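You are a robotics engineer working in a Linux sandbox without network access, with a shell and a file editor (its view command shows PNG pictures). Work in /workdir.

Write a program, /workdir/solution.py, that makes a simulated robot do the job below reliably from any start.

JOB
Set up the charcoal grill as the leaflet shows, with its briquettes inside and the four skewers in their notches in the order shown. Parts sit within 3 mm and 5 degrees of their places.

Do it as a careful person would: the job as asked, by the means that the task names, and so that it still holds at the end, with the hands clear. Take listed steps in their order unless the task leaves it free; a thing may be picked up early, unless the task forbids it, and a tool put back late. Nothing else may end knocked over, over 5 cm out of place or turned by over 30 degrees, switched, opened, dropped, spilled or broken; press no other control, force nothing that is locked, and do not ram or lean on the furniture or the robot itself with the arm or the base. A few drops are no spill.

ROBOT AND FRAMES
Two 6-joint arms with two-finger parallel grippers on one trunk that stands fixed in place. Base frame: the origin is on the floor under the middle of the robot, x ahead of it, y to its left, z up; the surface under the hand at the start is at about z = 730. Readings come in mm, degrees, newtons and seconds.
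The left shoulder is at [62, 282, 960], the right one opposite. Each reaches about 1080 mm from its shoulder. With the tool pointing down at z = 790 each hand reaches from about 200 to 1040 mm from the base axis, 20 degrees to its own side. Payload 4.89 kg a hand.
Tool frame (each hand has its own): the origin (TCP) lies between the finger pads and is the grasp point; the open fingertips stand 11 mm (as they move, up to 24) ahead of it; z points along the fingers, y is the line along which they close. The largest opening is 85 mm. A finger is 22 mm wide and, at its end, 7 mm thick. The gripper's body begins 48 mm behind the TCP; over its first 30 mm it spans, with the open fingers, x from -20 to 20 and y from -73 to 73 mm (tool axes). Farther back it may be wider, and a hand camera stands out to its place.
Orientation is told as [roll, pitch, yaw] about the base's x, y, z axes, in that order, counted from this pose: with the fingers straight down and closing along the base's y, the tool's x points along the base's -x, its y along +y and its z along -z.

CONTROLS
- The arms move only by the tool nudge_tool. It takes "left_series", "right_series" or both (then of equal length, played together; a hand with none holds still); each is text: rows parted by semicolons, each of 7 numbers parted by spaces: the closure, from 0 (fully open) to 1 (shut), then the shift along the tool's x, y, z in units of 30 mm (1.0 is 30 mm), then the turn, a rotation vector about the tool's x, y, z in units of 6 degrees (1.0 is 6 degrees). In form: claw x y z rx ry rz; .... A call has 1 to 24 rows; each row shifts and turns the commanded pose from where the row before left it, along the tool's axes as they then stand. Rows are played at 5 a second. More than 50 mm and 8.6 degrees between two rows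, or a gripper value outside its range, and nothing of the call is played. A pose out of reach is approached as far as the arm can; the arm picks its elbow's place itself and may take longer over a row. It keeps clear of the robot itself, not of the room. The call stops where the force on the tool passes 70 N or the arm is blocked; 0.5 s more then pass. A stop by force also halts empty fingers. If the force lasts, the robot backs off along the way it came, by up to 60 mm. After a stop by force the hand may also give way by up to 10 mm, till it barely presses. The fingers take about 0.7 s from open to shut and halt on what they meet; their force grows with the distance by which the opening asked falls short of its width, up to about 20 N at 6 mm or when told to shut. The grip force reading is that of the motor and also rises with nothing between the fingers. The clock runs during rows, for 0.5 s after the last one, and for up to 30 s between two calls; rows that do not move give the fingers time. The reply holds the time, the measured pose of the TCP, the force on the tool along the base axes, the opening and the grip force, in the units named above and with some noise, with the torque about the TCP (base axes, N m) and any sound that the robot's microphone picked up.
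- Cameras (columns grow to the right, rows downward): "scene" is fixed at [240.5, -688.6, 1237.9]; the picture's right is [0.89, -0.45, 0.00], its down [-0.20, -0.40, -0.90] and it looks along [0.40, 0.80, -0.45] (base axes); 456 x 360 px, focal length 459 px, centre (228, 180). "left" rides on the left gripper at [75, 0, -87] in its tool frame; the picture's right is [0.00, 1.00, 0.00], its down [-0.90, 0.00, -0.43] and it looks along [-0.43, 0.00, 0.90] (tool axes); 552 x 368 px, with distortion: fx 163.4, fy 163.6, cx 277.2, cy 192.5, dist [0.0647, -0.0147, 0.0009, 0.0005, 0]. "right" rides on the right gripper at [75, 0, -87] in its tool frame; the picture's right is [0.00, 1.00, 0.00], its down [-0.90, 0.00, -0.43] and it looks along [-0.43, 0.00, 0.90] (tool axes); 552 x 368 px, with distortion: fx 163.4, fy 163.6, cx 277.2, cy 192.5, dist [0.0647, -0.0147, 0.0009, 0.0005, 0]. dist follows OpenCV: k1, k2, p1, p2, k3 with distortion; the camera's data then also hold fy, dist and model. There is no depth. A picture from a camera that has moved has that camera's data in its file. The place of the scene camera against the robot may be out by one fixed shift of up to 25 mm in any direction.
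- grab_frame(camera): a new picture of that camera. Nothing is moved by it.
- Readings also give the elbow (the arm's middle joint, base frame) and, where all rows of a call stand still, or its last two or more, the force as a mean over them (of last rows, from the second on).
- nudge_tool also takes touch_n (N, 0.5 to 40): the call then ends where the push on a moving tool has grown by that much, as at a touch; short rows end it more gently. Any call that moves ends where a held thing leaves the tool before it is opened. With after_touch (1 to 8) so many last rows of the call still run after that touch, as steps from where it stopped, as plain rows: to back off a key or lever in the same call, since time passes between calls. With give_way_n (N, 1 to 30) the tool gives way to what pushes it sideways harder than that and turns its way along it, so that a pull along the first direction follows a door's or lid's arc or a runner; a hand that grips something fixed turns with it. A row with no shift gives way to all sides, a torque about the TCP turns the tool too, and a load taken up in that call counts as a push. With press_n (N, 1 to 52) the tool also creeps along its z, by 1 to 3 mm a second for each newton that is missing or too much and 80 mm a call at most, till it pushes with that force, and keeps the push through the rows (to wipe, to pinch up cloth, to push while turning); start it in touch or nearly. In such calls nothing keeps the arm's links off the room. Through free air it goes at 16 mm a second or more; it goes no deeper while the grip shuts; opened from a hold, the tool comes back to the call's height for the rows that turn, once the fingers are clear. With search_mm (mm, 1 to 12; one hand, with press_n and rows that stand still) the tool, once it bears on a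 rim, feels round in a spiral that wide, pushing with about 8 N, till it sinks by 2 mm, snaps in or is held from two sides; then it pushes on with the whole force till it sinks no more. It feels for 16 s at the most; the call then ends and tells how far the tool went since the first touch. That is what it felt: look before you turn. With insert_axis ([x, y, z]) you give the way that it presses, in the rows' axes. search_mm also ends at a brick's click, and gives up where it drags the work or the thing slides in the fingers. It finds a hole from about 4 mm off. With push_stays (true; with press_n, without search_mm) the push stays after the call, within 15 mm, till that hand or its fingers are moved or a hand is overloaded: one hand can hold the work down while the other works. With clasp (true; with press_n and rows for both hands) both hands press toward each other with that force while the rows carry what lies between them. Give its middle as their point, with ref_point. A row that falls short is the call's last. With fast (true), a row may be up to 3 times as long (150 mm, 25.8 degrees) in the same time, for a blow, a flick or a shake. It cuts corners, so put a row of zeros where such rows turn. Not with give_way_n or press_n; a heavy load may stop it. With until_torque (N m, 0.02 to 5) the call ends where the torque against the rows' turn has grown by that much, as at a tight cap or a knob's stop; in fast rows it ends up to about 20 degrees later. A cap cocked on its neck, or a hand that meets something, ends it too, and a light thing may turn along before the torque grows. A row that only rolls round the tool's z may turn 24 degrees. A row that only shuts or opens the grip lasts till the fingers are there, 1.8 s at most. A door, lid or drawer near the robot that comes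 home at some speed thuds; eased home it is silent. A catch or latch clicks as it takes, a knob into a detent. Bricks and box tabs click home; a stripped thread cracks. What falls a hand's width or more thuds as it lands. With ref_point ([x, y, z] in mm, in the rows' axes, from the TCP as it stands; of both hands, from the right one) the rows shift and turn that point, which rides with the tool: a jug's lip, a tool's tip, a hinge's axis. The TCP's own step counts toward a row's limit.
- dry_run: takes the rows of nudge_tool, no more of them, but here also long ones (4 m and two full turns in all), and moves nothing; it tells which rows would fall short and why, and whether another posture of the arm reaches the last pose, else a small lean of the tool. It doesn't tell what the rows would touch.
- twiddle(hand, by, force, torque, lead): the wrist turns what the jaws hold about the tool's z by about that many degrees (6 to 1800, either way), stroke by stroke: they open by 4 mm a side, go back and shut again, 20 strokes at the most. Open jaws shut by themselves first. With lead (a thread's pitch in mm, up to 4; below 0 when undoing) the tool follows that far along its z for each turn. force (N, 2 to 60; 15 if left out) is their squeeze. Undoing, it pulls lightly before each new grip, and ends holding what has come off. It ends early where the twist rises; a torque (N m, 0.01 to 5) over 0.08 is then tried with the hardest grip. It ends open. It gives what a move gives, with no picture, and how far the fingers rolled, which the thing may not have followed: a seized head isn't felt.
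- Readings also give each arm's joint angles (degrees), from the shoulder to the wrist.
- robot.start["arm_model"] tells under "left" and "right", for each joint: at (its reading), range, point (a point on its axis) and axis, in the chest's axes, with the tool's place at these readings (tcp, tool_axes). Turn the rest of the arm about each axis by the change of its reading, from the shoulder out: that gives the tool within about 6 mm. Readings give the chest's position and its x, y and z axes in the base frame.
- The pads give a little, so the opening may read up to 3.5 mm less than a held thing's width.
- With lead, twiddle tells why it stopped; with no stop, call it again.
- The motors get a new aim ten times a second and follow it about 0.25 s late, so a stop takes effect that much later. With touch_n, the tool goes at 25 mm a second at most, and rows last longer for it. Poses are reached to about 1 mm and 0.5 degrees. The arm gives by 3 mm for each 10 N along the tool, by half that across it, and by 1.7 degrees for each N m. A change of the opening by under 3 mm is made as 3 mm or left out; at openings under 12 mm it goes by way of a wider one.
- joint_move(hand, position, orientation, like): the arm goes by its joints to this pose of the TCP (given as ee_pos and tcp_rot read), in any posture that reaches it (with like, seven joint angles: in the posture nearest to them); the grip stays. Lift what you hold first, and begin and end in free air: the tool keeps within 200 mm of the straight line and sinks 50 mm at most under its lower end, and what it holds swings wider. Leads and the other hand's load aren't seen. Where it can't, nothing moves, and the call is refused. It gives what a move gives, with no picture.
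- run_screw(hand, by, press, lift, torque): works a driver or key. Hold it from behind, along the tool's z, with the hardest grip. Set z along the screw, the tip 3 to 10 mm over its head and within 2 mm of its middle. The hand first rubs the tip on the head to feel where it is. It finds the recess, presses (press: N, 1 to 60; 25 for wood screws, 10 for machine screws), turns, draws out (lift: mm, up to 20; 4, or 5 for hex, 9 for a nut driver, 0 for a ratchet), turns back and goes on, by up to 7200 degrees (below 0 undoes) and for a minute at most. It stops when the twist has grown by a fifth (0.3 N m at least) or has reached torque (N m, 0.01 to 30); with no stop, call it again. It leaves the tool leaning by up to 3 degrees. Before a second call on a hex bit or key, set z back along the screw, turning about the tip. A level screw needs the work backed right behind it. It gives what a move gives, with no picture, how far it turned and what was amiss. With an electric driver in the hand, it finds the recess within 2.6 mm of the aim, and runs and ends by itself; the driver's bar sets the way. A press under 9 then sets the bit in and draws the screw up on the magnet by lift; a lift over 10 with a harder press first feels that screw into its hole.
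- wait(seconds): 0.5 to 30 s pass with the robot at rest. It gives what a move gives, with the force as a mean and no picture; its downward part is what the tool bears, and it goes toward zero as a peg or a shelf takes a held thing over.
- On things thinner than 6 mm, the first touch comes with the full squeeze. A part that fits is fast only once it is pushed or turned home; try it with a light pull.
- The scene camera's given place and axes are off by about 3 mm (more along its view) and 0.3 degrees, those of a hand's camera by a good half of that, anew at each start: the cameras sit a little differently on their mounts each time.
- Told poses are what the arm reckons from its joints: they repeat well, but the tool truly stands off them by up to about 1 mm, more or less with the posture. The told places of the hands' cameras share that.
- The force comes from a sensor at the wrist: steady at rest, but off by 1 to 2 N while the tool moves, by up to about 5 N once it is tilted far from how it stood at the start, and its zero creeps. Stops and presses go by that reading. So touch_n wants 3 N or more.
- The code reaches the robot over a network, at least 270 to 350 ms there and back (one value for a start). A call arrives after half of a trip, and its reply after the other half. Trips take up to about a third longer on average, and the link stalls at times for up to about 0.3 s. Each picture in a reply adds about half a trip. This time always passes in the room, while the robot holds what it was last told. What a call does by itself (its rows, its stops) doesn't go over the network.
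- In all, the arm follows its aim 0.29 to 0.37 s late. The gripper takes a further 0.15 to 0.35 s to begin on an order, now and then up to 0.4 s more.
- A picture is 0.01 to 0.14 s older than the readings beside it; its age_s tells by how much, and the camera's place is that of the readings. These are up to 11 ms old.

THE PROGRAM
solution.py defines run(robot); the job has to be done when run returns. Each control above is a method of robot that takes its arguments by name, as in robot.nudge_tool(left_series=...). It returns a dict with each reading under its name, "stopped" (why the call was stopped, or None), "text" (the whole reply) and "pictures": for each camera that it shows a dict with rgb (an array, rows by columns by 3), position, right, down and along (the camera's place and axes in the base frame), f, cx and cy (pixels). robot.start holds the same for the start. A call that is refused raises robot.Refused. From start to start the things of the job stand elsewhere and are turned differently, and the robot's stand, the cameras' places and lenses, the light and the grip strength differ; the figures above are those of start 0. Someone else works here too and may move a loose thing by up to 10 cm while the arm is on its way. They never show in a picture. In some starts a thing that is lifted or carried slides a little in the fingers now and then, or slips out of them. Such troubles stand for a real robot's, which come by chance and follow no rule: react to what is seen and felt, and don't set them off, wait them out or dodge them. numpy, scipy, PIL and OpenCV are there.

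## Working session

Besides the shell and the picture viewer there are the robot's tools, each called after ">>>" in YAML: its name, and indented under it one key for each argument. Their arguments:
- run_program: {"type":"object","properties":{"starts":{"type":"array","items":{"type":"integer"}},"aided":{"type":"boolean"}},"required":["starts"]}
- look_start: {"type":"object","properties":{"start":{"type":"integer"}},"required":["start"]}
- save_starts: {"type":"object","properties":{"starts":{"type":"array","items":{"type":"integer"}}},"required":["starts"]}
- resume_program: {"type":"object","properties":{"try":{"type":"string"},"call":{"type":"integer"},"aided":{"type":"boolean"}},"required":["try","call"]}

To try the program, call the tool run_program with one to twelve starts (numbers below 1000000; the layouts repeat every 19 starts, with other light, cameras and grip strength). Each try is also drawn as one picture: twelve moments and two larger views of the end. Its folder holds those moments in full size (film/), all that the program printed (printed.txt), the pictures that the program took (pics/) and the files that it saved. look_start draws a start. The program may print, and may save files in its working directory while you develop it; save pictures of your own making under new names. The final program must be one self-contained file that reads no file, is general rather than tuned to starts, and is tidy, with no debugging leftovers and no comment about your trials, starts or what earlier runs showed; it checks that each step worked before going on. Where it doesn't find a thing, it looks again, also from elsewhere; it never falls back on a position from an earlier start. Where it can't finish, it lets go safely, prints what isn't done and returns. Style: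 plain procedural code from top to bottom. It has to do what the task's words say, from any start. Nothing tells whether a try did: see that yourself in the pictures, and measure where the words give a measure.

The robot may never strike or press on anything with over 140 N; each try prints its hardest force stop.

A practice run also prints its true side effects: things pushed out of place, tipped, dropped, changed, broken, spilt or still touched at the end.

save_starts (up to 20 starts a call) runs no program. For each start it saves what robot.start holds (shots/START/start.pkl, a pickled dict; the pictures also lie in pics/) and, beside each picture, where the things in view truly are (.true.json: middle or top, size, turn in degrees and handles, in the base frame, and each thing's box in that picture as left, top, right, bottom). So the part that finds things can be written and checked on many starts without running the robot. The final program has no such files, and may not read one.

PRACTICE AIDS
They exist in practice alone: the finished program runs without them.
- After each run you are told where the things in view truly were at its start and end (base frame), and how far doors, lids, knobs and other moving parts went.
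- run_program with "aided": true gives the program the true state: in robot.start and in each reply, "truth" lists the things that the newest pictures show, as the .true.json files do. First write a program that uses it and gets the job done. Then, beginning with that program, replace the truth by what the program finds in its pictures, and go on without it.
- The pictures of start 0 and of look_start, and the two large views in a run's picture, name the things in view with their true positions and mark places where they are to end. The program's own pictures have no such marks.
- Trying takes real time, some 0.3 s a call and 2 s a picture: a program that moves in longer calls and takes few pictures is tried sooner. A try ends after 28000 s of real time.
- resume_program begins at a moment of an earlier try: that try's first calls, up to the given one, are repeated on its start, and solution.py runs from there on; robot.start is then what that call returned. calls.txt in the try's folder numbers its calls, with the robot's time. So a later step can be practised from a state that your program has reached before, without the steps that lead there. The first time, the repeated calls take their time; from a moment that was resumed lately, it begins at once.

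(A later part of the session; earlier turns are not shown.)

>>> run_program:
  starts: [312,313,314,315,316,317,318,319,320,321,322,323]
  aided: true

```text
start 312: the program ran to its end; ended at 1565 s after 615 calls; force stops 0; side effects: none; picture: runs/019_start312/film.png
truly, at the start (base frame, mm): grill base middle [516.0, 102.0, 781.0], turned -85.0 degrees; ash pan middle [383.0, 406.0, 739.0], turned -82.0 degrees; fire grate middle [496.0, 344.0, 740.0], turned -90.0 degrees; charcoal briquette middle [390.0, 115.0, 742.0], turned -70.0 degrees; charcoal briquette middle [770.0, 450.0, 742.0], turned 46.0 degrees; charcoal briquette middle [549.0, 494.0, 742.0], turned 36.0 degrees; charcoal briquette middle [629.0, 473.0, 742.0], turned -134.0 degrees; charcoal briquette middle [586.0, 308.0, 742.0], turned 147.0 degrees; long clay wall middle [708.0, 109.0, 773.0], turned -72.0 degrees; short clay wall middle [652.0, 155.0, 773.0], turned -72.0 degrees; long clay wall middle [746.0, 122.0, 773.0], turned -72.0 degrees; short clay wall middle [688.0, 40.0, 773.0], turned -72.0 degrees; notched rail middle [596.0, -183.0, 739.0], turned -78.0 degrees; notched rail middle [700.0, -182.0, 739.0], turned 104.0 degrees; tomato skewer middle [423.0, -208.0, 758.0], turned -87.0 degrees; shallot skewer middle [416.0, -84.0, 758.0], turned -87.0 degrees
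truly, at the end (base frame, mm): grill base middle [516.0, 102.0, 781.0], turned -85.0 degrees; ash pan middle [517.0, 101.0, 759.0], turned -85.0 degrees; fire grate middle [516.0, 101.0, 772.0], turned -85.0 degrees; charcoal briquette middle [513.0, 133.0, 784.0], turned -85.0 degrees; charcoal briquette middle [510.0, 165.0, 784.0], turned 95.0 degrees; charcoal briquette middle [516.0, 101.0, 784.0], turned -85.0 degrees; charcoal briquette middle [521.0, 38.0, 784.0], turned -85.0 degrees; charcoal briquette middle [519.0, 70.0, 784.0], turned 95.0 degrees; long clay wall middle [466.0, 97.0, 785.0], turned -85.0 degrees; short clay wall middle [507.0, 201.0, 785.0], turned 5.0 degrees; long clay wall middle [566.0, 107.0, 785.0], turned -85.0 degrees; short clay wall middle [524.0, 1.0, 785.0], turned 5.0 degrees; notched rail middle [467.0, 97.0, 829.0], turned -85.0 degrees; notched rail middle [566.0, 107.0, 829.0], turned 95.0 degrees; tomato skewer middle [511.0, 167.0, 829.0], turned -85.0 degrees; shallot skewer middle [515.0, 123.0, 829.0], turned -84.0 degrees

start 313: the program ran to its end; ended at 1697 s after 705 calls; force stops 0; side effects: none; picture: runs/019_start313/film.png
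truly, at the start (base frame, mm): grill base middle [514.0, 174.0, 781.0], turned -94.0 degrees; ash pan middle [453.0, 400.0, 739.0], turned 94.0 degrees; fire grate middle [573.0, 402.0, 740.0], turned -91.0 degrees; charcoal briquette middle [705.0, 314.0, 742.0], turned -135.0 degrees; charcoal briquette middle [845.0, 415.0, 742.0], turned -122.0 degrees; charcoal briquette middle [656.0, 408.0, 742.0], turned -147.0 degrees; charcoal briquette middle [733.0, 458.0, 742.0], turned 170.0 degrees; charcoal briquette middle [729.0, 573.0, 742.0], turned -114.0 degrees; long clay wall middle [707.0, 136.0, 773.0], turned -82.0 degrees; short clay wall middle [658.0, 190.0, 773.0], turned -82.0 degrees; long clay wall middle [746.0, 142.0, 773.0], turned -82.0 degrees; short clay wall middle [676.0, 71.0, 773.0], turned -82.0 degrees; notched rail middle [738.0, -167.0, 739.0], turned -100.0 degrees; notched rail middle [675.0, -175.0, 739.0], turned 93.0 degrees; tomato skewer middle [487.0, -171.0, 758.0], turned -105.0 degrees; shallot skewer middle [519.0, -51.0, 758.0], turned -105.0 degrees
truly, at the end (base frame, mm): grill base middle [514.0, 174.0, 781.0], turned -94.0 degrees; ash pan middle [515.0, 175.0, 759.0], turned 86.0 degrees; fire grate middle [515.0, 174.0, 772.0], turned -94.0 degrees; charcoal briquette middle [517.0, 207.0, 784.0], turned -94.0 degrees; charcoal briquette middle [519.0, 238.0, 784.0], turned -94.0 degrees; charcoal briquette middle [511.0, 110.0, 784.0], turned 86.0 degrees; charcoal briquette middle [514.0, 174.0, 784.0], turned -94.0 degrees; long clay wall middle [565.0, 171.0, 785.0], turned -94.0 degrees; short clay wall middle [520.0, 274.0, 785.0], turned -4.0 degrees; long clay wall middle [464.0, 178.0, 785.0],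 turned -93.0 degrees; short clay wall middle [507.0, 75.0, 785.0], turned -4.0 degrees; notched rail middle [464.0, 176.0, 829.0], turned -94.0 degrees; notched rail middle [564.0, 172.0, 829.0], turned 86.0 degrees; tomato skewer middle [518.0, 240.0, 829.0], turned -91.0 degrees; shallot skewer middle [516.0, 196.0, 829.0], turned -94.0 degrees; garlic skewer middle [513.0, 153.0, 829.0], turned -93.0 degrees
TROUBLE the briquette cannot be reached

start 314: the program ran to its end; ended at 1550 s after 596 calls; force stops 0; side effects: none; picture: runs/019_start314/film.png
truly, at the start (base frame, mm): grill base middle [618.0, 103.0, 781.0], turned -91.0 degrees; ash pan middle [511.0, 380.0, 739.0], turned 105.0 degrees; fire grate middle [696.0, 342.0, 740.0], turned -127.0 degrees; charcoal briquette middle [840.0, 431.0, 742.0], turned 142.0 degrees; charcoal briquette middle [893.0, 55.0, 742.0], turned 70.0 degrees; charcoal briquette middle [744.0, 535.0, 742.0], turned -134.0 degrees; charcoal briquette middle [620.0, 527.0, 742.0], turned -148.0 degrees; charcoal briquette middle [843.0, 346.0, 742.0], turned -102.0 degrees; long clay wall middle [777.0, 94.0, 773.0], turned -92.0 degrees; short clay wall middle [739.0, 155.0, 773.0], turned -92.0 degrees; long clay wall middle [817.0, 92.0, 773.0], turned -92.0 degrees; short clay wall middle [735.0, 35.0, 773.0], turned -92.0 degrees; notched rail middle [726.0, -190.0, 739.0], turned -109.0 degrees; notched rail middle [822.0, -217.0, 739.0], turned -102.0 degrees; tomato skewer middle [548.0, -194.0, 758.0], turned -86.0 degrees; shallot skewer middle [539.0, -70.0, 758.0], turned -86.0 degrees
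truly, at the end (base frame, mm): grill base middle [618.0, 103.0, 781.0], turned -91.0 degrees; ash pan middle [619.0, 103.0, 759.0], turned 89.0 degrees; fire grate middle [618.0, 102.0, 772.0], turned -92.0 degrees; charcoal briquette middle [617.0, 71.0, 784.0], turned 89.0 degrees; charcoal briquette middle [618.0, 134.0, 784.0], turned -91.0 degrees; charcoal briquette middle [617.0, 41.0, 784.0], turned 89.0 degrees; charcoal briquette middle [617.0, 102.0, 784.0], turned 88.0 degrees; charcoal briquette middle [620.0, 165.0, 784.0], turned -91.0 degrees; long clay wall middle [668.0, 101.0, 785.0], turned -92.0 degrees; short clay wall middle [617.0, 2.0, 785.0], turned 179.0 degrees; long clay wall middle [567.0, 103.0, 785.0], turned -91.0 degrees; short clay wall middle [619.0, 202.0, 785.0], turned -1.0 degrees; notched rail middle [668.0, 101.0, 829.0], turned -91.0 degrees; notched rail middle [568.0, 103.0, 829.0], turned -91.0 degrees; tomato skewer middle [619.0, 168.0, 829.0], turned -91.0 degrees; shallot skewer middle [619.0, 124.0, 829.0], turned -91.0 degrees
TROUBLE the long wall cannot be reached

start 315: the program ran to its end; ended at 2709 s after 1096 calls; force stops 0; side effects: none; picture: runs/019_start315/film.png
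truly, at the start (base frame, mm): grill base middle [522.0, 157.0, 781.0], turned -95.0 degrees; ash pan middle [434.0, 373.0, 739.0], turned 33.0 degrees; fire grate middle [578.0, 381.0, 740.0], turned -90.0 degrees; charcoal briquette middle [690.0, 484.0, 742.0], turned -6.0 degrees; charcoal briquette middle [705.0, 368.0, 742.0], turned -50.0 degrees; charcoal briquette middle [485.0, 524.0, 742.0], turned -155.0 degrees; charcoal briquette middle [621.0, 592.0, 742.0], turned 165.0 degrees; charcoal briquette middle [791.0, 495.0, 742.0], turned -136.0 degrees; long clay wall middle [675.0, 160.0, 773.0], turned -90.0 degrees; short clay wall middle [635.0, 220.0, 773.0], turned -90.0 degrees; long clay wall middle [715.0, 160.0, 773.0], turned -90.0 degrees; short clay wall middle [635.0, 100.0, 773.0], turned -90.0 degrees; notched rail middle [615.0, -117.0, 739.0], turned -86.0 degrees; notched rail middle [693.0, -75.0, 739.0], turned -75.0 degrees; tomato skewer middle [497.0, -157.0, 758.0], turned -89.0 degrees; shallot skewer middle [494.0, -33.0, 758.0], turned -89.0 degrees
truly, at the end (base frame, mm): grill base middle [522.0, 157.0, 781.0], turned -95.0 degrees; ash pan middle [394.0, 323.0, 739.0], turned 55.0 degrees; fire grate middle [522.0, 157.0, 760.0], turned -95.0 degrees; charcoal briquette middle [522.0, 124.0, 772.0], turned -95.0 degrees; charcoal briquette middle [518.0, 95.0, 772.0], turned -95.0 degrees; charcoal briquette middle [522.0, 158.0, 772.0], turned 86.0 degrees; charcoal briquette middle [633.0, 422.0, 742.0], turned 134.0 degrees; charcoal briquette middle [527.0, 220.0, 772.0], turned -95.0 degrees; long clay wall middle [572.0, 152.0, 785.0], turned -95.0 degrees; short clay wall middle [531.0, 257.0, 785.0], turned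 -5.0 degrees; long clay wall middle [473.0, 161.0, 785.0], turned -94.0 degrees; short clay wall middle [514.0, 57.0, 785.0], turned -5.0 degrees; notched rail middle [572.0, 153.0, 829.0], turned -95.0 degrees; notched rail middle [473.0, 161.0, 829.0], turned -95.0 degrees; tomato skewer middle [527.0, 222.0, 829.0], turned -95.0 degrees; shallot skewer middle [525.0, 179.0, 829.0], turned -94.0 degrees
TROUBLE the pan cannot be reached
TROUBLE the briquette would not go in
TROUBLE the briquette cannot be reached
TROUBLE the briquette cannot be reached

start 316: the program ran to its end; ended at 1071 s after 474 calls; force stops 0; side effects: none; picture: runs/019_start316/film.png
truly, at the start (base frame, mm): grill base middle [528.0, 200.0, 781.0], turned -93.0 degrees; ash pan middle [411.0, 433.0, 739.0], turned -78.0 degrees; fire grate middle [654.0, 440.0, 740.0], turned 1.0 degrees; charcoal briquette middle [419.0, 281.0, 742.0], turned 7.0 degrees; charcoal briquette middle [737.0, 544.0, 742.0], turned -78.0 degrees; charcoal briquette middle [496.0, 571.0, 742.0], turned 160.0 degrees; charcoal briquette middle [766.0, 592.0, 742.0], turned 89.0 degrees; charcoal briquette middle [594.0, 555.0, 742.0], turned -65.0 degrees; long clay wall middle [675.0, 210.0, 773.0], turned -90.0 degrees; short clay wall middle [635.0, 270.0, 773.0], turned -90.0 degrees; long clay wall middle [715.0, 210.0, 773.0], turned -90.0 degrees; short clay wall middle [635.0, 150.0, 773.0], turned -90.0 degrees; notched rail middle [803.0, 61.0, 739.0], turned 88.0 degrees; notched rail middle [723.0, -36.0, 739.0], turned -85.0 degrees; tomato skewer middle [589.0, -130.0, 758.0], turned -93.0 degrees; shallot skewer middle [596.0, -6.0, 758.0], turned -93.0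 degrees
truly, at the end (base frame, mm): grill base middle [528.0, 200.0, 781.0], turned -93.0 degrees; ash pan middle [529.0, 201.0, 759.0], turned -93.0 degrees; fire grate middle [528.0, 200.0, 772.0], turned -93.0 degrees; charcoal briquette middle [525.0, 138.0, 784.0], turned -93.0 degrees; charcoal briquette middle [529.0, 233.0, 784.0], turned -93.0 degrees; charcoal briquette middle [526.0, 170.0, 784.0], turned 87.0 degrees; charcoal briquette middle [528.0, 200.0, 784.0], turned 87.0 degrees; charcoal briquette middle [531.0, 264.0, 784.0], turned -93.0 degrees; long clay wall middle [578.0, 198.0, 785.0], turned -93.0 degrees; short clay wall middle [522.0, 101.0, 785.0], turned 177.0 degrees; long clay wall middle [478.0, 204.0, 785.0], turned -93.0 degrees; short clay wall middle [532.0, 301.0, 785.0], turned -3.0 degrees; notched rail middle [478.0, 202.0, 829.0], turned 87.0 degrees; notched rail middle [578.0, 199.0, 829.0], turned -93.0 degrees; tomato skewer middle [532.0, 266.0, 829.0], turned -90.0 degrees; shallot skewer middle [529.0, 222.0, 829.0], turned -93.0 degrees

start 317: the program ran to its end; ended at 1495 s after 594 calls; force stops 0; side effects: none; picture: runs/019_start317/film.png
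truly, at the start (base frame, mm): grill base middle [613.0, 122.0, 781.0], turned -91.0 degrees; ash pan middle [541.0, 299.0, 739.0], turned -177.0 degrees; fire grate middle [659.0, 463.0, 740.0], turned 175.0 degrees; charcoal briquette middle [496.0, 208.0, 742.0], turned -81.0 degrees; charcoal briquette middle [883.0, 511.0, 742.0], turned 119.0 degrees; charcoal briquette middle [755.0, 316.0, 742.0], turned 59.0 degrees; charcoal briquette middle [884.0, 321.0, 742.0], turned 164.0 degrees; charcoal briquette middle [678.0, 302.0, 742.0], turned -120.0 degrees; long clay wall middle [805.0, 95.0, 773.0], turned -87.0 degrees; short clay wall middle [761.0, 152.0, 773.0], turned -87.0 degrees; long clay wall middle [845.0, 97.0, 773.0], turned -87.0 degrees; short clay wall middle [769.0, 32.0, 773.0], turned -87.0 degrees; notched rail middle [742.0, -183.0, 739.0], turned -87.0 degrees; notched rail middle [816.0, -227.0, 739.0], turned -98.0 degrees; tomato skewer middle [563.0, -192.0, 758.0], turned -96.0 degrees; shallot skewer middle [577.0, -68.0, 758.0], turned -96.0 degrees
truly, at the end (base frame, mm): grill base middle [613.0, 122.0, 781.0], turned -91.0 degrees; ash pan middle [614.0, 122.0, 759.0], turned 89.0 degrees; fire grate middle [613.0, 121.0, 772.0], turned 89.0 degrees; charcoal briquette middle [613.0, 120.0, 784.0], turned -91.0 degrees; charcoal briquette middle [611.0, 89.0, 784.0], turned 89.0 degrees; charcoal briquette middle [614.0, 152.0, 784.0], turned 89.0 degrees; charcoal briquette middle [612.0, 60.0, 784.0], turned 89.0 degrees; charcoal briquette middle [614.0, 184.0, 784.0], turned -90.0 degrees; long clay wall middle [562.0, 123.0, 785.0], turned -91.0 degrees; short clay wall middle [613.0, 222.0, 785.0], turned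 -1.0 degrees; long clay wall middle [663.0, 121.0, 785.0], turned -91.0 degrees; short clay wall middle [611.0, 22.0, 785.0], turned -1.0 degrees; notched rail middle [663.0, 121.0, 829.0], turned -91.0 degrees; notched rail middle [563.0, 123.0, 829.0], turned -91.0 degrees; tomato skewer middle [614.0, 188.0, 829.0], turned -91.0 degrees; shallot skewer middle [613.0, 144.0, 829.0], turned -90.0 degrees

start 318: the program ran to its end; ended at 1414 s after 577 calls; force stops 0; side effects: none; picture: runs/019_start318/film.png
truly, at the start (base frame, mm): grill base middle [501.0, 163.0, 781.0], turned -93.0 degrees; ash pan middle [401.0, 444.0, 739.0], turned -100.0 degrees; fire grate middle [565.0, 399.0, 740.0], turned -89.0 degrees; charcoal briquette middle [758.0, 188.0, 742.0], turned 143.0 degrees; charcoal briquette middle [665.0, 457.0, 742.0], turned 15.0 degrees; charcoal briquette middle [553.0, 539.0, 742.0], turned 164.0 degrees; charcoal briquette middle [710.0, 355.0, 742.0], turned 152.0 degrees; charcoal briquette middle [737.0, 478.0, 742.0], turned -117.0 degrees; long clay wall middle [656.0, 171.0, 773.0], turned -91.0 degrees; short clay wall middle [617.0, 232.0, 773.0], turned -91.0 degrees; long clay wall middle [696.0, 171.0, 773.0], turned -91.0 degrees; short clay wall middle [616.0, 112.0, 773.0], turned -91.0 degrees; notched rail middle [632.0, -137.0, 739.0], turned -89.0 degrees; notched rail middle [729.0, -113.0, 739.0], turned -72.0 degrees; tomato skewer middle [475.0, -170.0, 758.0], turned -69.0 degrees; shallot skewer middle [430.0, -55.0, 758.0], turned -69.0 degrees
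truly, at the end (base frame, mm): grill base middle [501.0, 163.0, 781.0], turned -93.0 degrees; ash pan middle [500.0, 163.0, 759.0], turned -93.0 degrees; fire grate middle [501.0, 163.0, 772.0], turned -93.0 degrees; charcoal briquette middle [497.0, 100.0, 784.0], turned 86.0 degrees; charcoal briquette middle [501.0, 162.0, 784.0], turned -94.0 degrees; charcoal briquette middle [502.0, 195.0, 784.0], turned 87.0 degrees; charcoal briquette middle [498.0, 132.0, 784.0], turned 86.0 degrees; charcoal briquette middle [504.0, 226.0, 784.0], turned -93.0 degrees; long clay wall middle [551.0, 160.0, 785.0], turned -93.0 degrees; short clay wall middle [495.0, 63.0, 785.0], turned 177.0 degrees; long clay wall middle [451.0, 165.0, 785.0], turned -93.0 degrees; short clay wall middle [506.0, 262.0, 785.0], turned -3.0 degrees; notched rail middle [451.0, 165.0, 829.0], turned -94.0 degrees; notched rail middle [551.0, 159.0, 829.0], turned -93.0 degrees; tomato skewer middle [505.0, 228.0, 829.0], turned -93.0 degrees; shallot skewer middle [503.0, 184.0, 829.0], turned -94.0 degrees

start 319: the program ran to its end; ended at 3986 s after 1377 calls; force stops 0; side effects: none; picture: runs/019_start319/film.png
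truly, at the start (base frame, mm): grill base middle [586.0, 317.0, 781.0], turned -87.0 degrees; ash pan middle [545.0, 554.0, 739.0], turned -77.0 degrees; fire grate middle [697.0, 542.0, 740.0], turned -102.0 degrees; charcoal briquette middle [801.0, 496.0, 742.0], turned 86.0 degrees; charcoal briquette middle [725.0, 723.0, 742.0], turned 133.0 degrees; charcoal briquette middle [868.0, 538.0, 742.0], turned -12.0 degrees; charcoal briquette middle [594.0, 719.0, 742.0], turned -61.0 degrees; charcoal briquette middle [900.0, 700.0, 742.0], turned 167.0 degrees; long clay wall middle [761.0, 287.0, 773.0], turned -94.0 degrees; short clay wall middle [725.0, 349.0, 773.0], turned -94.0 degrees; long clay wall middle [801.0, 284.0, 773.0], turned -94.0 degrees; short clay wall middle [717.0, 230.0, 773.0], turned -94.0 degrees; notched rail middle [846.0, -5.0, 739.0], turned 168.0 degrees; notched rail middle [869.0, 176.0, 739.0], turned 93.0 degrees; tomato skewer middle [573.0, 23.0, 758.0], turned -93.0 degrees; shallot skewer middle [580.0, 147.0, 758.0], turned -93.0 degrees
truly, at the end (base frame, mm): grill base middle [586.0, 317.0, 781.0], turned -87.0 degrees; ash pan middle [587.0, 317.0, 759.0], turned -87.0 degrees; fire grate middle [586.0, 317.0, 772.0], turned -87.0 degrees; charcoal briquette middle [583.0, 380.0, 784.0], turned 92.0 degrees; charcoal briquette middle [587.0, 288.0, 784.0], turned 93.0 degrees; charcoal briquette middle [588.0, 253.0, 784.0], turned -88.0 degrees; charcoal briquette middle [584.0, 348.0, 784.0], turned -86.0 degrees; charcoal briquette middle [586.0, 317.0, 784.0], turned 92.0 degrees; long clay wall middle [673.0, 302.0, 759.0], turned -81.0 degrees; short clay wall middle [590.0, 217.0, 785.0], turned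 -177.0 degrees; long clay wall middle [635.0, 320.0, 795.0], turned -87.0 degrees; short clay wall middle [692.0, 353.0, 748.0], turned -102.0 degrees; notched rail middle [850.0, -6.0, 739.0], turned 172.0 degrees; notched rail middle [536.0, 314.0, 829.0], turned 93.0 degrees; tomato skewer middle [578.0, 375.0, 831.0], turned -97.0 degrees; shallot skewer middle [580.0, 343.0, 831.0], turned -76.0 degrees
TROUBLE the short wall cannot be reached
TROUBLE the long wall cannot be reached
TROUBLE the rail would not go in
solution.py:1504: UserWarning: Gimbal lock detected. Setting third angle to zero since it is not possible to uniquely determine all angles.
  if after: after(r, *a, **k)
TROUBLE the short wall would not go in
TROUBLE the tomato cannot be reached
TROUBLE the shallot cannot be reached

start 320: the program ran to its end; ended at 1469 s after 604 calls; force stops 0; side effects: none; picture: runs/019_start320/film.png
truly, at the start (base frame, mm): grill base middle [669.0, 100.0, 781.0], turned -89.0 degrees; ash pan middle [610.0, 321.0, 739.0], turned 103.0 degrees; fire grate middle [741.0, 364.0, 740.0], turned -88.0 degrees; charcoal briquette middle [827.0, 403.0, 742.0], turned -47.0 degrees; charcoal briquette middle [897.0, 318.0, 742.0], turned -173.0 degrees; charcoal briquette middle [624.0, 495.0, 742.0], turned 134.0 degrees; charcoal briquette middle [930.0, 504.0, 742.0], turned 91.0 degrees; charcoal briquette middle [829.0, 480.0, 742.0], turned -78.0 degrees; long clay wall middle [831.0, 95.0, 773.0], turned -94.0 degrees; short clay wall middle [795.0, 158.0, 773.0], turned -94.0 degrees; long clay wall middle [871.0, 92.0, 773.0], turned -94.0 degrees; short clay wall middle [787.0, 38.0, 773.0], turned -94.0 degrees;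 notched rail middle [777.0, -193.0, 739.0], turned -89.0 degrees; notched rail middle [958.0, -159.0, 739.0], turned -74.0 degrees; tomato skewer middle [641.0, -227.0, 758.0], turned -73.0 degrees; shallot skewer middle [604.0, -108.0, 758.0], turned -73.0 degrees
truly, at the end (base frame, mm): grill base middle [669.0, 100.0, 781.0], turned -89.0 degrees; ash pan middle [670.0, 99.0, 759.0], turned 91.0 degrees; fire grate middle [670.0, 99.0, 772.0], turned -89.0 degrees; charcoal briquette middle [669.0, 69.0, 784.0], turned -89.0 degrees; charcoal briquette middle [670.0, 36.0, 784.0], turned 91.0 degrees; charcoal briquette middle [669.0, 100.0, 784.0], turned 91.0 degrees; charcoal briquette middle [669.0, 163.0, 784.0], turned 91.0 degrees; charcoal briquette middle [668.0, 131.0, 784.0], turned -89.0 degrees; long clay wall middle [720.0, 101.0, 785.0], turned -89.0 degrees; short clay wall middle [671.0, 0.0, 785.0], turned -179.0 degrees; long clay wall middle [619.0, 99.0, 785.0], turned -89.0 degrees; short clay wall middle [667.0, 200.0, 785.0], turned 1.0 degrees; notched rail middle [719.0, 101.0, 829.0], turned -89.0 degrees; notched rail middle [620.0, 98.0, 829.0], turned -89.0 degrees; tomato skewer middle [668.0, 165.0, 829.0], turned -89.0 degrees; shallot skewer middle [669.0, 122.0, 829.0], turned -87.0 degrees
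TROUBLE the long wall cannot be reached

start 321: the program ran to its end; ended at 1785 s after 653 calls; force stops 0; side effects: none; picture: runs/019_start321/film.png
truly, at the start (base frame, mm): grill base middle [670.0, 107.0, 781.0], turned -89.0 degrees; ash pan middle [597.0, 405.0, 739.0], turned 75.0 degrees; fire grate middle [803.0, 499.0, 740.0], turned 151.0 degrees; charcoal briquette middle [710.0, 341.0, 742.0], turned -71.0 degrees; charcoal briquette middle [817.0, 326.0, 742.0], turned -126.0 degrees; charcoal briquette middle [700.0, 265.0, 742.0], turned -108.0 degrees; charcoal briquette middle [886.0, 350.0, 742.0], turned -174.0 degrees; long clay wall middle [825.0, 110.0, 773.0], turned -90.0 degrees; short clay wall middle [785.0, 170.0, 773.0], turned -90.0 degrees; long clay wall middle [865.0, 110.0, 773.0], turned -90.0 degrees; short clay wall middle [785.0, 50.0, 773.0], turned -90.0 degrees; notched rail middle [785.0, -145.0, 739.0], turned -90.0 degrees; notched rail middle [852.0, -174.0, 739.0], turned -84.0 degrees; tomato skewer middle [671.0, -193.0, 758.0], turned -92.0 degrees; shallot skewer middle [675.0, -69.0, 758.0], turned -92.0 degrees; garlic skewer middle [670.0, -256.0, 758.0], turned -92.0 degrees
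truly, at the end (base frame, mm): grill base middle [670.0, 107.0, 781.0], turned -89.0 degrees; charcoal briquette middle [669.0, 139.0, 784.0], turned -88.0 degrees; charcoal briquette middle [669.0, 107.0, 784.0], turned -89.0 degrees; charcoal briquette middle [668.0, 170.0, 784.0], turned -88.0 degrees; charcoal briquette middle [670.0, 76.0, 784.0], turned 91.0 degrees; charcoal briquette middle [671.0, 43.0, 784.0], turned 91.0 degrees; long clay wall middle [720.0, 108.0, 785.0], turned -89.0 degrees; short clay wall middle [673.0, 7.0, 785.0], turned -179.0 degrees; long clay wall middle [620.0, 106.0, 785.0], turned -89.0 degrees; short clay wall middle [667.0, 207.0, 785.0], turned 1.0 degrees; notched rail middle [720.0, 109.0, 829.0], turned -89.0 degrees; notched rail middle [620.0, 105.0, 829.0], turned -89.0 degrees; tomato skewer middle [668.0, 173.0, 829.0], turned -86.0 degrees; shallot skewer middle [669.0, 129.0, 829.0], turned -88.0 degrees; garlic skewer middle [670.0, 84.0, 829.0], turned 92.0 degrees; chilli skewer middle [671.0, 41.0, 829.0], turned -88.0 degrees
TROUBLE the long wall cannot be reached
TROUBLE the left arm was stopped on its way
TROUBLE the briquette cannot be reached

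start 322: the program ran to its end; ended at 1261 s after 525 calls; force stops 0; side effects: none; picture: runs/019_start322/film.png
truly, at the start (base frame, mm): grill base middle [655.0, 216.0, 781.0], turned -77.0 degrees; ash pan middle [605.0, 445.0, 739.0], turned -90.0 degrees; fire grate middle [773.0, 473.0, 740.0], turned -115.0 degrees; charcoal briquette middle [515.0, 401.0, 742.0], turned 95.0 degrees; charcoal briquette middle [893.0, 452.0, 742.0], turned 47.0 degrees; charcoal briquette middle [536.0, 584.0, 742.0], turned -27.0 degrees; charcoal briquette middle [608.0, 607.0, 742.0], turned -67.0 degrees; charcoal briquette middle [820.0, 642.0, 742.0], turned -146.0 degrees; long clay wall middle [859.0, 199.0, 773.0], turned -100.0 degrees; short clay wall middle [831.0, 266.0, 773.0], turned -100.0 degrees; long clay wall middle [899.0, 192.0, 773.0], turned -100.0 degrees; short clay wall middle [809.0, 147.0, 773.0], turned -100.0 degrees; notched rail middle [768.0, -55.0, 739.0], turned -85.0 degrees; notched rail middle [880.0, -86.0, 739.0], turned -103.0 degrees; tomato skewer middle [596.0, -116.0, 758.0], turned -96.0 degrees; shallot skewer middle [609.0, 7.0, 758.0], turned -96.0 degrees
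truly, at the end (base frame, mm): grill base middle [654.0, 215.0, 781.0], turned -77.0 degrees; ash pan middle [655.0, 215.0, 759.0], turned -77.0 degrees; fire grate middle [654.0, 215.0, 772.0], turned -77.0 degrees; charcoal briquette middle [640.0, 277.0, 784.0], turned 103.0 degrees; charcoal briquette middle [648.0, 246.0, 784.0], turned 103.0 degrees; charcoal briquette middle [661.0, 184.0, 784.0], turned -77.0 degrees; charcoal briquette middle [655.0, 215.0, 784.0], turned -77.0 degrees; charcoal briquette middle [668.0, 154.0, 784.0], turned 103.0 degrees; long clay wall middle [704.0, 227.0, 785.0], turned -77.0 degrees; short clay wall middle [804.0, 264.0, 750.0], turned -100.0 degrees; long clay wall middle [606.0, 204.0, 785.0], turned -77.0 degrees; short clay wall middle [678.0, 118.0, 785.0], turned -167.0 degrees; notched rail middle [606.0, 205.0, 829.0], turned -77.0 degrees; notched rail middle [703.0, 226.0, 829.0], turned -77.0 degrees; tomato skewer middle [640.0, 280.0, 829.0], turned -77.0 degrees; shallot skewer middle [650.0, 237.0, 829.0], turned -77.0 degrees
TROUBLE the short wall cannot be reached

start 323: the program ran to its end; ended at 1738 s after 680 calls; force stops 0; side effects: none; picture: runs/019_start323/film.png
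truly, at the start (base frame, mm): grill base middle [573.0, 102.0, 781.0], turned -92.0 degrees; ash pan middle [435.0, 304.0, 739.0], turned 95.0 degrees; fire grate middle [583.0, 450.0, 740.0], turned 67.0 degrees; charcoal briquette middle [647.0, -148.0, 742.0], turned 74.0 degrees; charcoal briquette middle [755.0, 392.0, 742.0], turned 50.0 degrees; charcoal briquette middle [861.0, 439.0, 742.0], turned 138.0 degrees; charcoal briquette middle [791.0, 266.0, 742.0], turned 122.0 degrees; charcoal briquette middle [548.0, 268.0, 742.0], turned -115.0 degrees; long clay wall middle [725.0, 110.0, 773.0], turned -90.0 degrees; short clay wall middle [685.0, 170.0, 773.0], turned -90.0 degrees; long clay wall middle [765.0, 110.0, 773.0], turned -90.0 degrees; short clay wall middle [685.0, 50.0, 773.0], turned -90.0 degrees; notched rail middle [823.0, -93.0, 739.0], turned -97.0 degrees; notched rail middle [748.0, -230.0, 739.0], turned -94.0 degrees; tomato skewer middle [510.0, -230.0, 758.0], turned -77.0 degrees; shallot skewer middle [483.0, -109.0, 758.0], turned -77.0 degrees
truly, at the end (base frame, mm): grill base middle [573.0, 102.0, 781.0], turned -92.0 degrees; ash pan middle [574.0, 103.0, 759.0], turned 88.0 degrees; fire grate middle [573.0, 103.0, 772.0], turned 88.0 degrees; charcoal briquette middle [571.0, 40.0, 784.0], turned 88.0 degrees; charcoal briquette middle [575.0, 134.0, 784.0], turned 88.0 degrees; charcoal briquette middle [574.0, 102.0, 784.0], turned 90.0 degrees; charcoal briquette middle [572.0, 71.0, 784.0], turned 88.0 degrees; charcoal briquette middle [577.0, 167.0, 784.0], turned -92.0 degrees; long clay wall middle [624.0, 101.0, 785.0], turned -92.0 degrees; short clay wall middle [570.0, 2.0, 785.0], turned 178.0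 degrees; long clay wall middle [523.0, 104.0, 785.0], turned -92.0 degrees; short clay wall middle [576.0, 202.0, 785.0], turned -2.0 degrees; notched rail middle [623.0, 100.0, 829.0], turned -92.0 degrees; notched rail middle [524.0, 103.0, 829.0], turned -92.0 degrees; tomato skewer middle [577.0, 168.0, 829.0], turned -90.0 degrees; shallot skewer middle [576.0, 124.0, 829.0], turned 90.0 degrees
solution.py:1504: UserWarning: Gimbal lock detected. Setting third angle to zero since it is not possible to uniquely determine all angles.
  if after: after(r, *a, **k)
```

```bash
cd /workdir; for s in 312 313 314 315 316 317; do echo "== $s"; grep -E "INJECT|DROPPED|left the tool|LOCATED|TROUBLE|RELAY|blocked|gone" runs/019_start$s/log.txt | sed 's/stopped in row.*the held thing left.*/SLIP/; s/^\[\([0-9]*\) [0-9]*s\] */\1 /' | cut -c1-150 | head -48; done
```

```text
== 312
30 INJECT on ('briquette', 'rail', 'tomato', 'shallot', 'garlic', 'pepper')
89 LOCATED briquette 1.25 [396.1 212.1 730.8 0.1 -0. -74.3] ERR [0.6 -1.1 0.5] -0.3 tilt 0/0.1
99 LOCATED briquette 1.20 [396.1 212.7 730.6 0. -0. -74.3] ERR [0.1 -1. 0.3] -0.3 tilt 0/0.0
132 !! DROPPED briquette row 4 [532.3, 85.7, 884.8]
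144 LOCATED briquette 0.94 [509.4 161.8 772.1 0.1 0.1 -85.2] placed ERR [-29. -1.2 -0.2] -0.2 tilt 0/0.2
155 !! DROPPED briquette row 15 [561.0, 210.4, 891.6]
167 LOCATED briquette 1.25 [614.4 302.5 731.1 -0. -0. -26. ] ERR [0.1 -1.6 0.8] 0.0 tilt 120/0.0
177 LOCATED briquette 1.25 [561.6 307.8 730.7 -0. 0. -51.9] ERR [-0.1 -0.4 0.4] 0.1 tilt 180/0.0
177 LOCATED briquette 1.22 [614.4 302.9 730.9 0. 0. -26. ] ERR [-0. -1.3 0.6] -0.0 tilt 120/0.0
378 !! DROPPED rail row 2 [595.9, -183.9, 791.1]
390 LOCATED rail 1.13 [595.2 -183.4 731.3 0. 0. -78.2] ERR [0.2 -0.8 1.3] -0.2 tilt 0/0.1
427 !! DROPPED rail row 4 [566.9, 104.8, 870.1]
439 LOCATED rail 1.05 [565.1 106.3 821.3 0.3 0. 94.8] placed ERR [-0.6 0.9 1.3] -0.2 tilt 0/0.3
472 !! DROPPED shallot row 8 [516.6, 122.7, 890.2]
484 LOCATED shallot 1.05 [508.7 108.7 840.8 -1.3 -0.2 4.3] ERR [0.7 -0.4 -0.2] 0.3 tilt 23/1.3
484 LOCATED long wall 1.02 [567.5 106. 749.9 -0. 0.1 -85. ] placed ERR [1.2 1.4 -0.1] 0.0 tilt 0/0.1
484 LOCATED briquette 0.56 [511.2 164.6 772.4 0. -0.1 95. ] placed ERR [-0.5 -1.1 0.1] 0.0 tilt 0/0.1
519 !! DROPPED garlic row 11 [520.0, 78.6, 885.4]
531 LOCATED garlic 0.81 [517.4 35.2 828.5 -0.4 0. 5.3] 
531 LOCATED briquette 0.71 [514.9 133.1 772. 0.1 0. -85.4] placed ERR [0. 1.8 -0.3] -0.4 tilt 0/0.1
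531 LOCATED briquette 0.66 [522.7 39.6 772. 0.1 0. -85.1] placed ERR [-1.4 1.8 -0.4] -0.1 tilt 180/0.1
551 LOCATED garlic 0.85 [518.3 35.2 828.7 -0. -0.1 5.6] 
551 LOCATED short wall 0.70 [508.3 201.6 750.1 -0.1 0. -174.8] placed ERR [-1.3 -0.4 0.1] 0.2 tilt 0/0.1
551 LOCATED briquette 0.74 [520.5 67.6 772.2 -0. -0.1 94.9] placed ERR [-2.5 -1.3 -0.1] -0.1 tilt 120/0.1
551 LOCATED briquette 0.61 [514.7 133.2 772.2 -0. -0.1 95. ] placed ERR [0. -1.7 -0.1] 0.0 tilt 0/0.1
551 LOCATED briquette 0.65 [522.3 38.4 772.2 -0. -0.1 94.9] placed ERR [0.2 -1.4 -0.1] -0.1 tilt 180/0.1
551 LOCATED briquette 0.45 [512.4 162.9 772.3 0. 0.1 -84.9] placed ERR [2.4 2.2 -0. ] 0.1 tilt 0/0.1
571 LOCATED garlic 0.81 [518.6 33.2 830.7 -0.2 1.6 6.8] 
571 LOCATED briquette 0.68 [520. 71.3 772.3 0. -0.1 95.2] placed ERR [1.1 -1.1 -0. ] 0.2 tilt 120/0.1
571 LOCATED briquette 0.66 [514.6 133.1 772.4 0. -0.1 95. ] placed ERR [-0.1 -1.6 0.1] -0.0 tilt 0/0.1
571 LOCATED briquette 0.51 [512.4 163.3 772.5 0.1 -0.1 95.3] placed ERR [-2. -2.3 0.2] 0.3 tilt 0/0.2
== 313
30 INJECT on ('briquette', 'rail', 'tomato', 'shallot', 'garlic', 'pepper')
44 LOCATED pan 1.03 [455.6 481.5 730.2 -0. -0.1 -86.2] ERR [0.4 -0.4 0.1] -0.2 tilt 0/0.1
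55 LOCATED pan 0.98 [456. 481.6 729.9 -0. 0. -86. ] ERR [0.4 0. -0.1] 0.0 tilt 0/0.0
87 call left {} [572.4, 402.0, 780.7] F [0.2, -0.1, 0.0] w 64.3 SLIP
101 LOCATED grate 1.10 [572.2 401.4 729.2 0. 0. -90.6] ERR [0.6 0.2 -0.9] 0.4 tilt 0/0.1
133 !! DROPPED briquette row 4 [518.2, 239.0, 885.4]
146 LOCATED briquette 1.24 [610.2 225.6 729.6 0. 0. 16.5] ERR [0.4 0.5 -0.7] -0.5 tilt 180/0.0
157 LOCATED briquette 1.19 [610.5 225.3 729.5 -0. 0. 16.4] ERR [0.6 0.1 -0.8] -0.6 tilt 180/0.0
157 !! TROUBLE the briquette cannot be reached
166 call left {} [655.5, 407.8, 885.4] F [-0.4, 0.0, 0.3] w 44.9 SLIP
180 LOCATED briquette 1.14 [655.9 408. 729.4 -0. -0. 32.3] ERR [-0.1 0.1 -0.9] 0.3 tilt 0/0.0
190 !! DROPPED briquette row 1 [656.1, 408.0, 855.2]
204 LOCATED briquette 1.14 [653.1 404.5 729.8 -0. -0. 32.8] ERR [0.3 0.4 -0.5] -0.2 tilt 0/0.0
228 insert -> blocked
295 !! DROPPED briquette row 23 [845.0, 414.9, 789.1]
309 LOCATED briquette 1.19 [845.1 415.1 729.6 0. -0. 57.3] ERR [0.2 -0. -0.7] 0.3 tilt 0/0.0
333 insert -> blocked
485 call left {} [674.8, -176.2, 890.3] F [0.6, -0.1, 0.8] w 0.0 SLIP
497 LOCATED rail 1.20 [675.6 -174.9 730.1 -0.1 -0. -86.8] ERR [-0.1 -0.4 0.1] 0.2 tilt 0/0.1
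532 !! DROPPED rail row 10 [493.2, 139.6, 891.7]
545 LOCATED rail 1.04 [507.8 122.3 813.9 0.5 10.4 85.3] ERR [-0.4 1. 1.7] 0.3 tilt 10/10.4
545 LOCATED briquette 0.85 [511.2 143.3 772.8 -0.1 0. 86.7] placed ERR [-30.8 1. 0.5] 0.7 tilt 0/0.1
597 !! DROPPED shallot row 6 [515.4, 195.4, 889.4]
609 LOCATED shallot 1.02 [515.8 122.9 842.4 -1. -0.4 -6.9] ERR [-1.2 -0.3 1.4] 0.1 tilt 23/1.1
665 !! DROPPED pepper row 3 [508.0, 23.6, 891.8]
677 LOCATED pepper 0.82 [508.6 -45.9 759.2 0. -0. -15. ] 
== 314
30 INJECT on ('briquette', 'rail', 'tomato', 'shallot', 'garlic', 'pepper')
91 !! DROPPED briquette row 0 [619.5, 163.5, 873.9]
104 LOCATED briquette 0.88 [620.1 165.3 772.4 -0. 0.1 87.8] placed ERR [0.3 -0.1 0.1] -1.2 tilt 0/0.1
149 ==== plan briquette [893.1 54.8 731.1 -0. 0. 69.4] left across 27 tilts 8 8 to [801.1 364. 730. 0. 0. 90. ] RELAY 5.1
162 !! DROPPED briquette row 17 [798.8, 363.9, 810.1]
175 LOCATED briquette 1.06 [802.2 304.4 729.9 -0. -0. 71.8] ERR [-0.5 -0.3 -0.4] -0.2 tilt 120/0.0
196 ==== plan briquette [621. 525.7 729.3 0. -0. 32. ] left across 27 tilts 40 40 to [621.1 364. 730. 0. 0. 0. ] RELAY 8.7
228 !! DROPPED briquette row 8 [617.7, 100.9, 829.1]
240 LOCATED briquette 0.85 [617.9 102.6 772.4 -0.1 -0.1 -91.5] placed ERR [-0.6 0.9 0.1] 0.5 tilt 0/0.1
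240 LOCATED briquette 0.81 [617.3 38.6 772.4 0. 0.1 88.4] placed ERR [-2.3 -0.4 0.1] -0.6 tilt 0/0.1
341 !! DROPPED rail row 8 [666.1, 100.2, 890.2]
354 LOCATED rail 1.04 [731.5 28.7 756.7 -81.6 0.3 105.2] ERR [0.3 -3. 0.4] 0.2 tilt 90/81.6
365 LOCATED rail 1.10 [732.3 28.4 756.7 -90.9 -0. 105.2] ERR [-0.1 -1.6 -0.6] 0.2 tilt 90/89.1
365 ==== plan rail [732.3 28.4 756.7 -90.9 -0. 105.2] left across 5.8 tilts 16 50 to [639.9 364. 736.6 -42. 0. 45. ] RELAY 12.4
392 LOCATED rail 0.97 [643.1 362.8 731. 0. 0.1 45.5] ERR [-0.1 -0.2 1. ] 0.5 tilt 0/0.1
434 !! DROPPED rail row 2 [567.8, 103.5, 869.4]
447 LOCATED rail 1.09 [567.7 103.1 821.4 -0.3 -0. 88.6] placed ERR [0. 0.4 1.4] -0.4 tilt 0/0.3
447 LOCATED long wall 0.89 [678.7 100.7 739.6 0. 0. -91.2] ERR [0.1 10.7 -10.4] 0.8 tilt 0/0.0
447 !! TROUBLE the long wall cannot be reached
477 !! DROPPED shallot row 3 [540.4, -70.0, 802.1]
490 LOCATED shallot 0.96 [538.5 -71.2 759.5 0. 0. 3.7] ERR [-0.5 -0.2 1.5] -0.3 tilt 23/0.0
544 !! DROPPED pepper row 2 [595.1, -21.8, 890.8]
557 LOCATED pepper 0.89 [555.9 -110.4 771.5 0.1 -0.7 3.3] 
557 LOCATED long wall 1.08 [667.5 100.8 751.1 -0.1 -0. 88.6] placed ERR [-0.2 0.5 1.1] 0.6 tilt 0/0.1
557 LOCATED briquette 0.66 [617.1 101.3 773. 0.1 0.1 -91.3] placed ERR [0.7 0.1 0.7] 0.7 tilt 0/0.1
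568 LOCATED pepper 0.94 [555.6 -110.9 771.3 -0.1 -0.1 3.1] 
== 315
30 INJECT on ('pan', 'grate', 'short wall', 'long wall')
41 !! DROPPED pan row 5 [501.8, 211.8, 882.9]
54 LOCATED pan 0.67 [396.6 321.6 748.4 -180. -0. 55.3] ERR [0.3 3. -0.4] 0.3 tilt 180/0.0
64 LOCATED pan 0.55 [394.7 325.6 730.8 -0. -0. -125.4] ERR [-2.5 -0.9 0.8] -0.4 tilt 180/0.0
76 LOCATED pan 0.61 [398.8 326.9 747.5 -179.9 -0. 55.3] ERR [5.9 1.7 0.5] 0.3 tilt 180/0.1
87 LOCATED pan 0.69 [391.4 328.6 753.7 168.7 -0.5 55.3] ERR [3.2 -2.3 -6.5] 0.3 tilt 180/11.3
87 !! TROUBLE the pan cannot be reached
96 !! DROPPED grate row 4 [577.4, 381.5, 880.7]
108 LOCATED grate 0.97 [579. 383.4 730.7 0. 0. -95.7] ERR [-1.4 -0.1 0.7] 0.3 tilt 0/0.0
139 LOCATED grate 0.93 [522.6 158.9 750.9 -0.9 0.1 -94.8] ERR [-0.9 0.6 0.9] 0.2 tilt 0/0.9
236 LOCATED briquette 0.69 [527.8 220.7 772.1 0.1 -0. -94.8] placed ERR [-63. 0.5 11.8] -0.8 tilt 0/0.1
236 LOCATED briquette 0.92 [510.8 122.2 729.9 -0. -0. -95.1] ERR [3.6 -8.9 -30.4] -0.1 tilt 0/0.0
236 LOCATED briquette 1.11 [510.7 122.1 729.9 0. -0. -94.4] ERR [3.6 -9.1 -30.4] 0.6 tilt 0/0.0
247 LOCATED briquette 0.81 [520.1 98.8 771.7 -0. 0. -94.2] placed ERR [-4. 2.8 11.4] 0.8 tilt 0/0.0
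247 LOCATED briquette 1.04 [510.7 115.8 730.1 0. 0. -96.7] ERR [10.2 -8.2 -30.2] -1.7 tilt 0/0.0
268 ==== plan briquette [622.1 592.2 730.6 -0. 0. -15.1] left across 27 tilts 32 32 to [643.1 422. 730. 0. 0. -45. ] RELAY 7.3
308 insert -> blocked
338 insert -> blocked
378 insert -> blocked
418 insert -> blocked
458 insert -> blocked
498 insert -> blocked
538 insert -> blocked
578 insert -> blocked
618 insert -> blocked
658 insert -> blocked
698 insert -> blocked
738 insert -> blocked
778 insert -> blocked
793 !! TROUBLE the briquette would not go in
793 !! TROUBLE the briquette cannot be reached
793 !! TROUBLE the briquette cannot be reached
803 !! DROPPED short wall row 0 [635.4, 99.6, 890.0]
815 LOCATED short wall 0.92 [635.6 100.4 739. 0. 0.1 -90.3] ERR [-1.3 0.6 0.9] 0.7 tilt 0/0.1
815 LOCATED briquette 0.72 [525. 159.9 772. -0.1 0.1 85.3] placed ERR [2.2 -2.8 11.7] -0.7 tilt 0/0.1
815 LOCATED briquette 0.70 [528.3 191. 771.9 0.1 -0.1 -94.5] placed ERR [28.8 3.6 11.6] 0.5 tilt 0/0.1
815 LOCATED briquette 0.69 [518.2 94.1 772.2 0.1 -0.1 -94.9] placed ERR [0.9 0.3 11.9] 0.1 tilt 0/0.1
815 LOCATED briquette 0.71 [528.8 222.5 772.3 -0.1 0.1 85.3] placed ERR [2.6 -1.5 12. ] 0.3 tilt 0/0.1
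890 !! DROPPED long wall row 4 [572.7, 152.2, 894.4]
902 LOCATED long wall 0.90 [574.7 163. 797.4 -0.1 15.8 -94.7] ERR [-1.5 0.8 -0.4] 0.3 tilt 16/15.8
902 LOCATED briquette 0.66 [524.5 188.2 772. 0. 0.1 85.3] placed ERR [30.4 -0. 11.7] -0.7 tilt 0/0.1
902 LOCATED briquette 0.76 [515.6 95. 771.8 0. 0.1 85. ] placed ERR [-0.2 2.4 11.5] -0.0 tilt 0/0.1
902 LOCATED briquette 0.76 [528.9 221.1 772. 0. 0. 85.3] placed ERR [1.2 -1.8 11.7] 0.3 tilt 0/0.0
933 !! DROPPED long wall row 0 [715.1, 160.1, 821.2]
945 LOCATED long wall 0.91 [714.4 161.3 739.1 0.1 -0.2 -89.6] ERR [-1.4 -0.6 1.1] 0.4 tilt 0/0.2
945 LOCATED briquette 0.49 [523.8 158.6 772. 0.3 -0.1 -95.1] placed ERR [-0.8 1.8 11.7] -1.1 tilt 0/0.3
945 LOCATED briquette 0.51 [524.8 188.2 771.8 -0.3 0.1 85.3] placed ERR [30.4 -0.3 11.6] -0.7 tilt 0/0.3
945 LOCATED briquette 0.42 [528.8 221.6 771.9 -0.3 0.1 85.1] placed ERR [1.7 -1.7 11.6] 0.1 tilt 0/0.3
== 316
30 INJECT on ('short wall', 'long wall', 'tomato', 'pepper')
216 !! DROPPED short wall row 4 [600.2, 218.5, 927.7]
229 LOCATED short wall 1.04 [619.7 248.4 748.4 -0.4 0.2 -102.8] ERR [0. -1.1 0.4] 0.2 tilt 0/0.4
268 !! DROPPED long wall row 3 [578.5, 197.1, 926.2]
280 LOCATED long wall 1.01 [650. 225.5 736.5 -0.1 -0.1 -90. ] ERR [-0.6 8.1 -1.5] -0.0 tilt 15/0.1
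317 LOCATED long wall 1.14 [730.2 208.7 738.4 0. -0. -90.1] ERR [1.2 -0.8 0.4] -0.1 tilt 0/0.0
460 !! DROPPED pepper row 4 [526.2, 128.4, 860.9]
472 LOCATED pepper 0.90 [525.4 135.1 828.2 0.1 -0.2 -2.2] placed 
== 317
30 INJECT on ('pan', 'grate', 'briquette', 'rail')
38 !! DROPPED pan row 0 [541.1, 298.4, 769.5]
51 LOCATED pan 0.78 [540.6 297.7 729.8 -0.1 -0.1 2.7] ERR [-0.5 -1.2 -0.3] -0.3 tilt 0/0.1
88 !! DROPPED grate row 10 [622.3, 219.6, 898.5]
100 LOCATED grate 0.93 [633. 334.7 741.1 -18.1 0.1 16.5] ERR [-0.3 -1.7 1.1] 0.5 tilt 18/18.1
111 LOCATED grate 0.98 [633.3 335.6 741. -18.2 -0.3 16.5] ERR [0.2 -1. 1.3] 0.5 tilt 18/18.2
211 !! DROPPED briquette row 0 [833.7, 272.6, 884.7]
226 LOCATED briquette 1.22 [873.5 311.4 730.8 -0. -0. -15.1] ERR [-0.3 -0.7 0.5] -0.1 tilt 0/0.0
236 call left {} [874.1, 311.4, 883.4] F [0.5, -1.0, -0.3] w 45.3 SLIP
249 LOCATED briquette 1.18 [862. 314.7 730.5 0. 0. -11.8] ERR [0. -0.3 0.2] 0.2 tilt 60/0.0
285 !! DROPPED briquette row 7 [611.8, 80.7, 837.7]
297 LOCATED briquette 0.91 [611.6 90.1 771.6 -0. 0.1 89.3] placed ERR [1.1 -0.6 -0.7] 0.3 tilt 0/0.1
297 LOCATED briquette 0.85 [612.6 120.7 771.3 0. 0.1 89.4] placed ERR [0.7 0.4 -1. ] 0.4 tilt 0/0.1
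398 !! DROPPED rail row 4 [683.3, 42.2, 891.0]
411 LOCATED rail 1.08 [710. -59.8 730.6 -0.1 0.1 -88.6] ERR [-0.2 0.1 0.6] 0.4 tilt 0/0.1
422 LOCATED rail 1.01 [710. -60.1 730.7 -0. 0. -88.5] ERR [0.1 0. 0.7] 0.5 tilt 0/0.0
452 !! DROPPED rail row 0 [816.5, -226.1, 841.5]
466 LOCATED rail 1.02 [816.6 -227.7 730.8 0. -0. 81.7] ERR [0.3 0.4 0.8] -0.3 tilt 0/0.0
474 call right {} [816.8, -227.3, 791.5] F [1.2, -0.5, -0.6] w 0.0 SLIP
488 LOCATED rail 1.01 [815.9 -228. 730.8 0. 0. 81.4] ERR [-0. 0.1 0.8] 0.4 tilt 0/0.0
```

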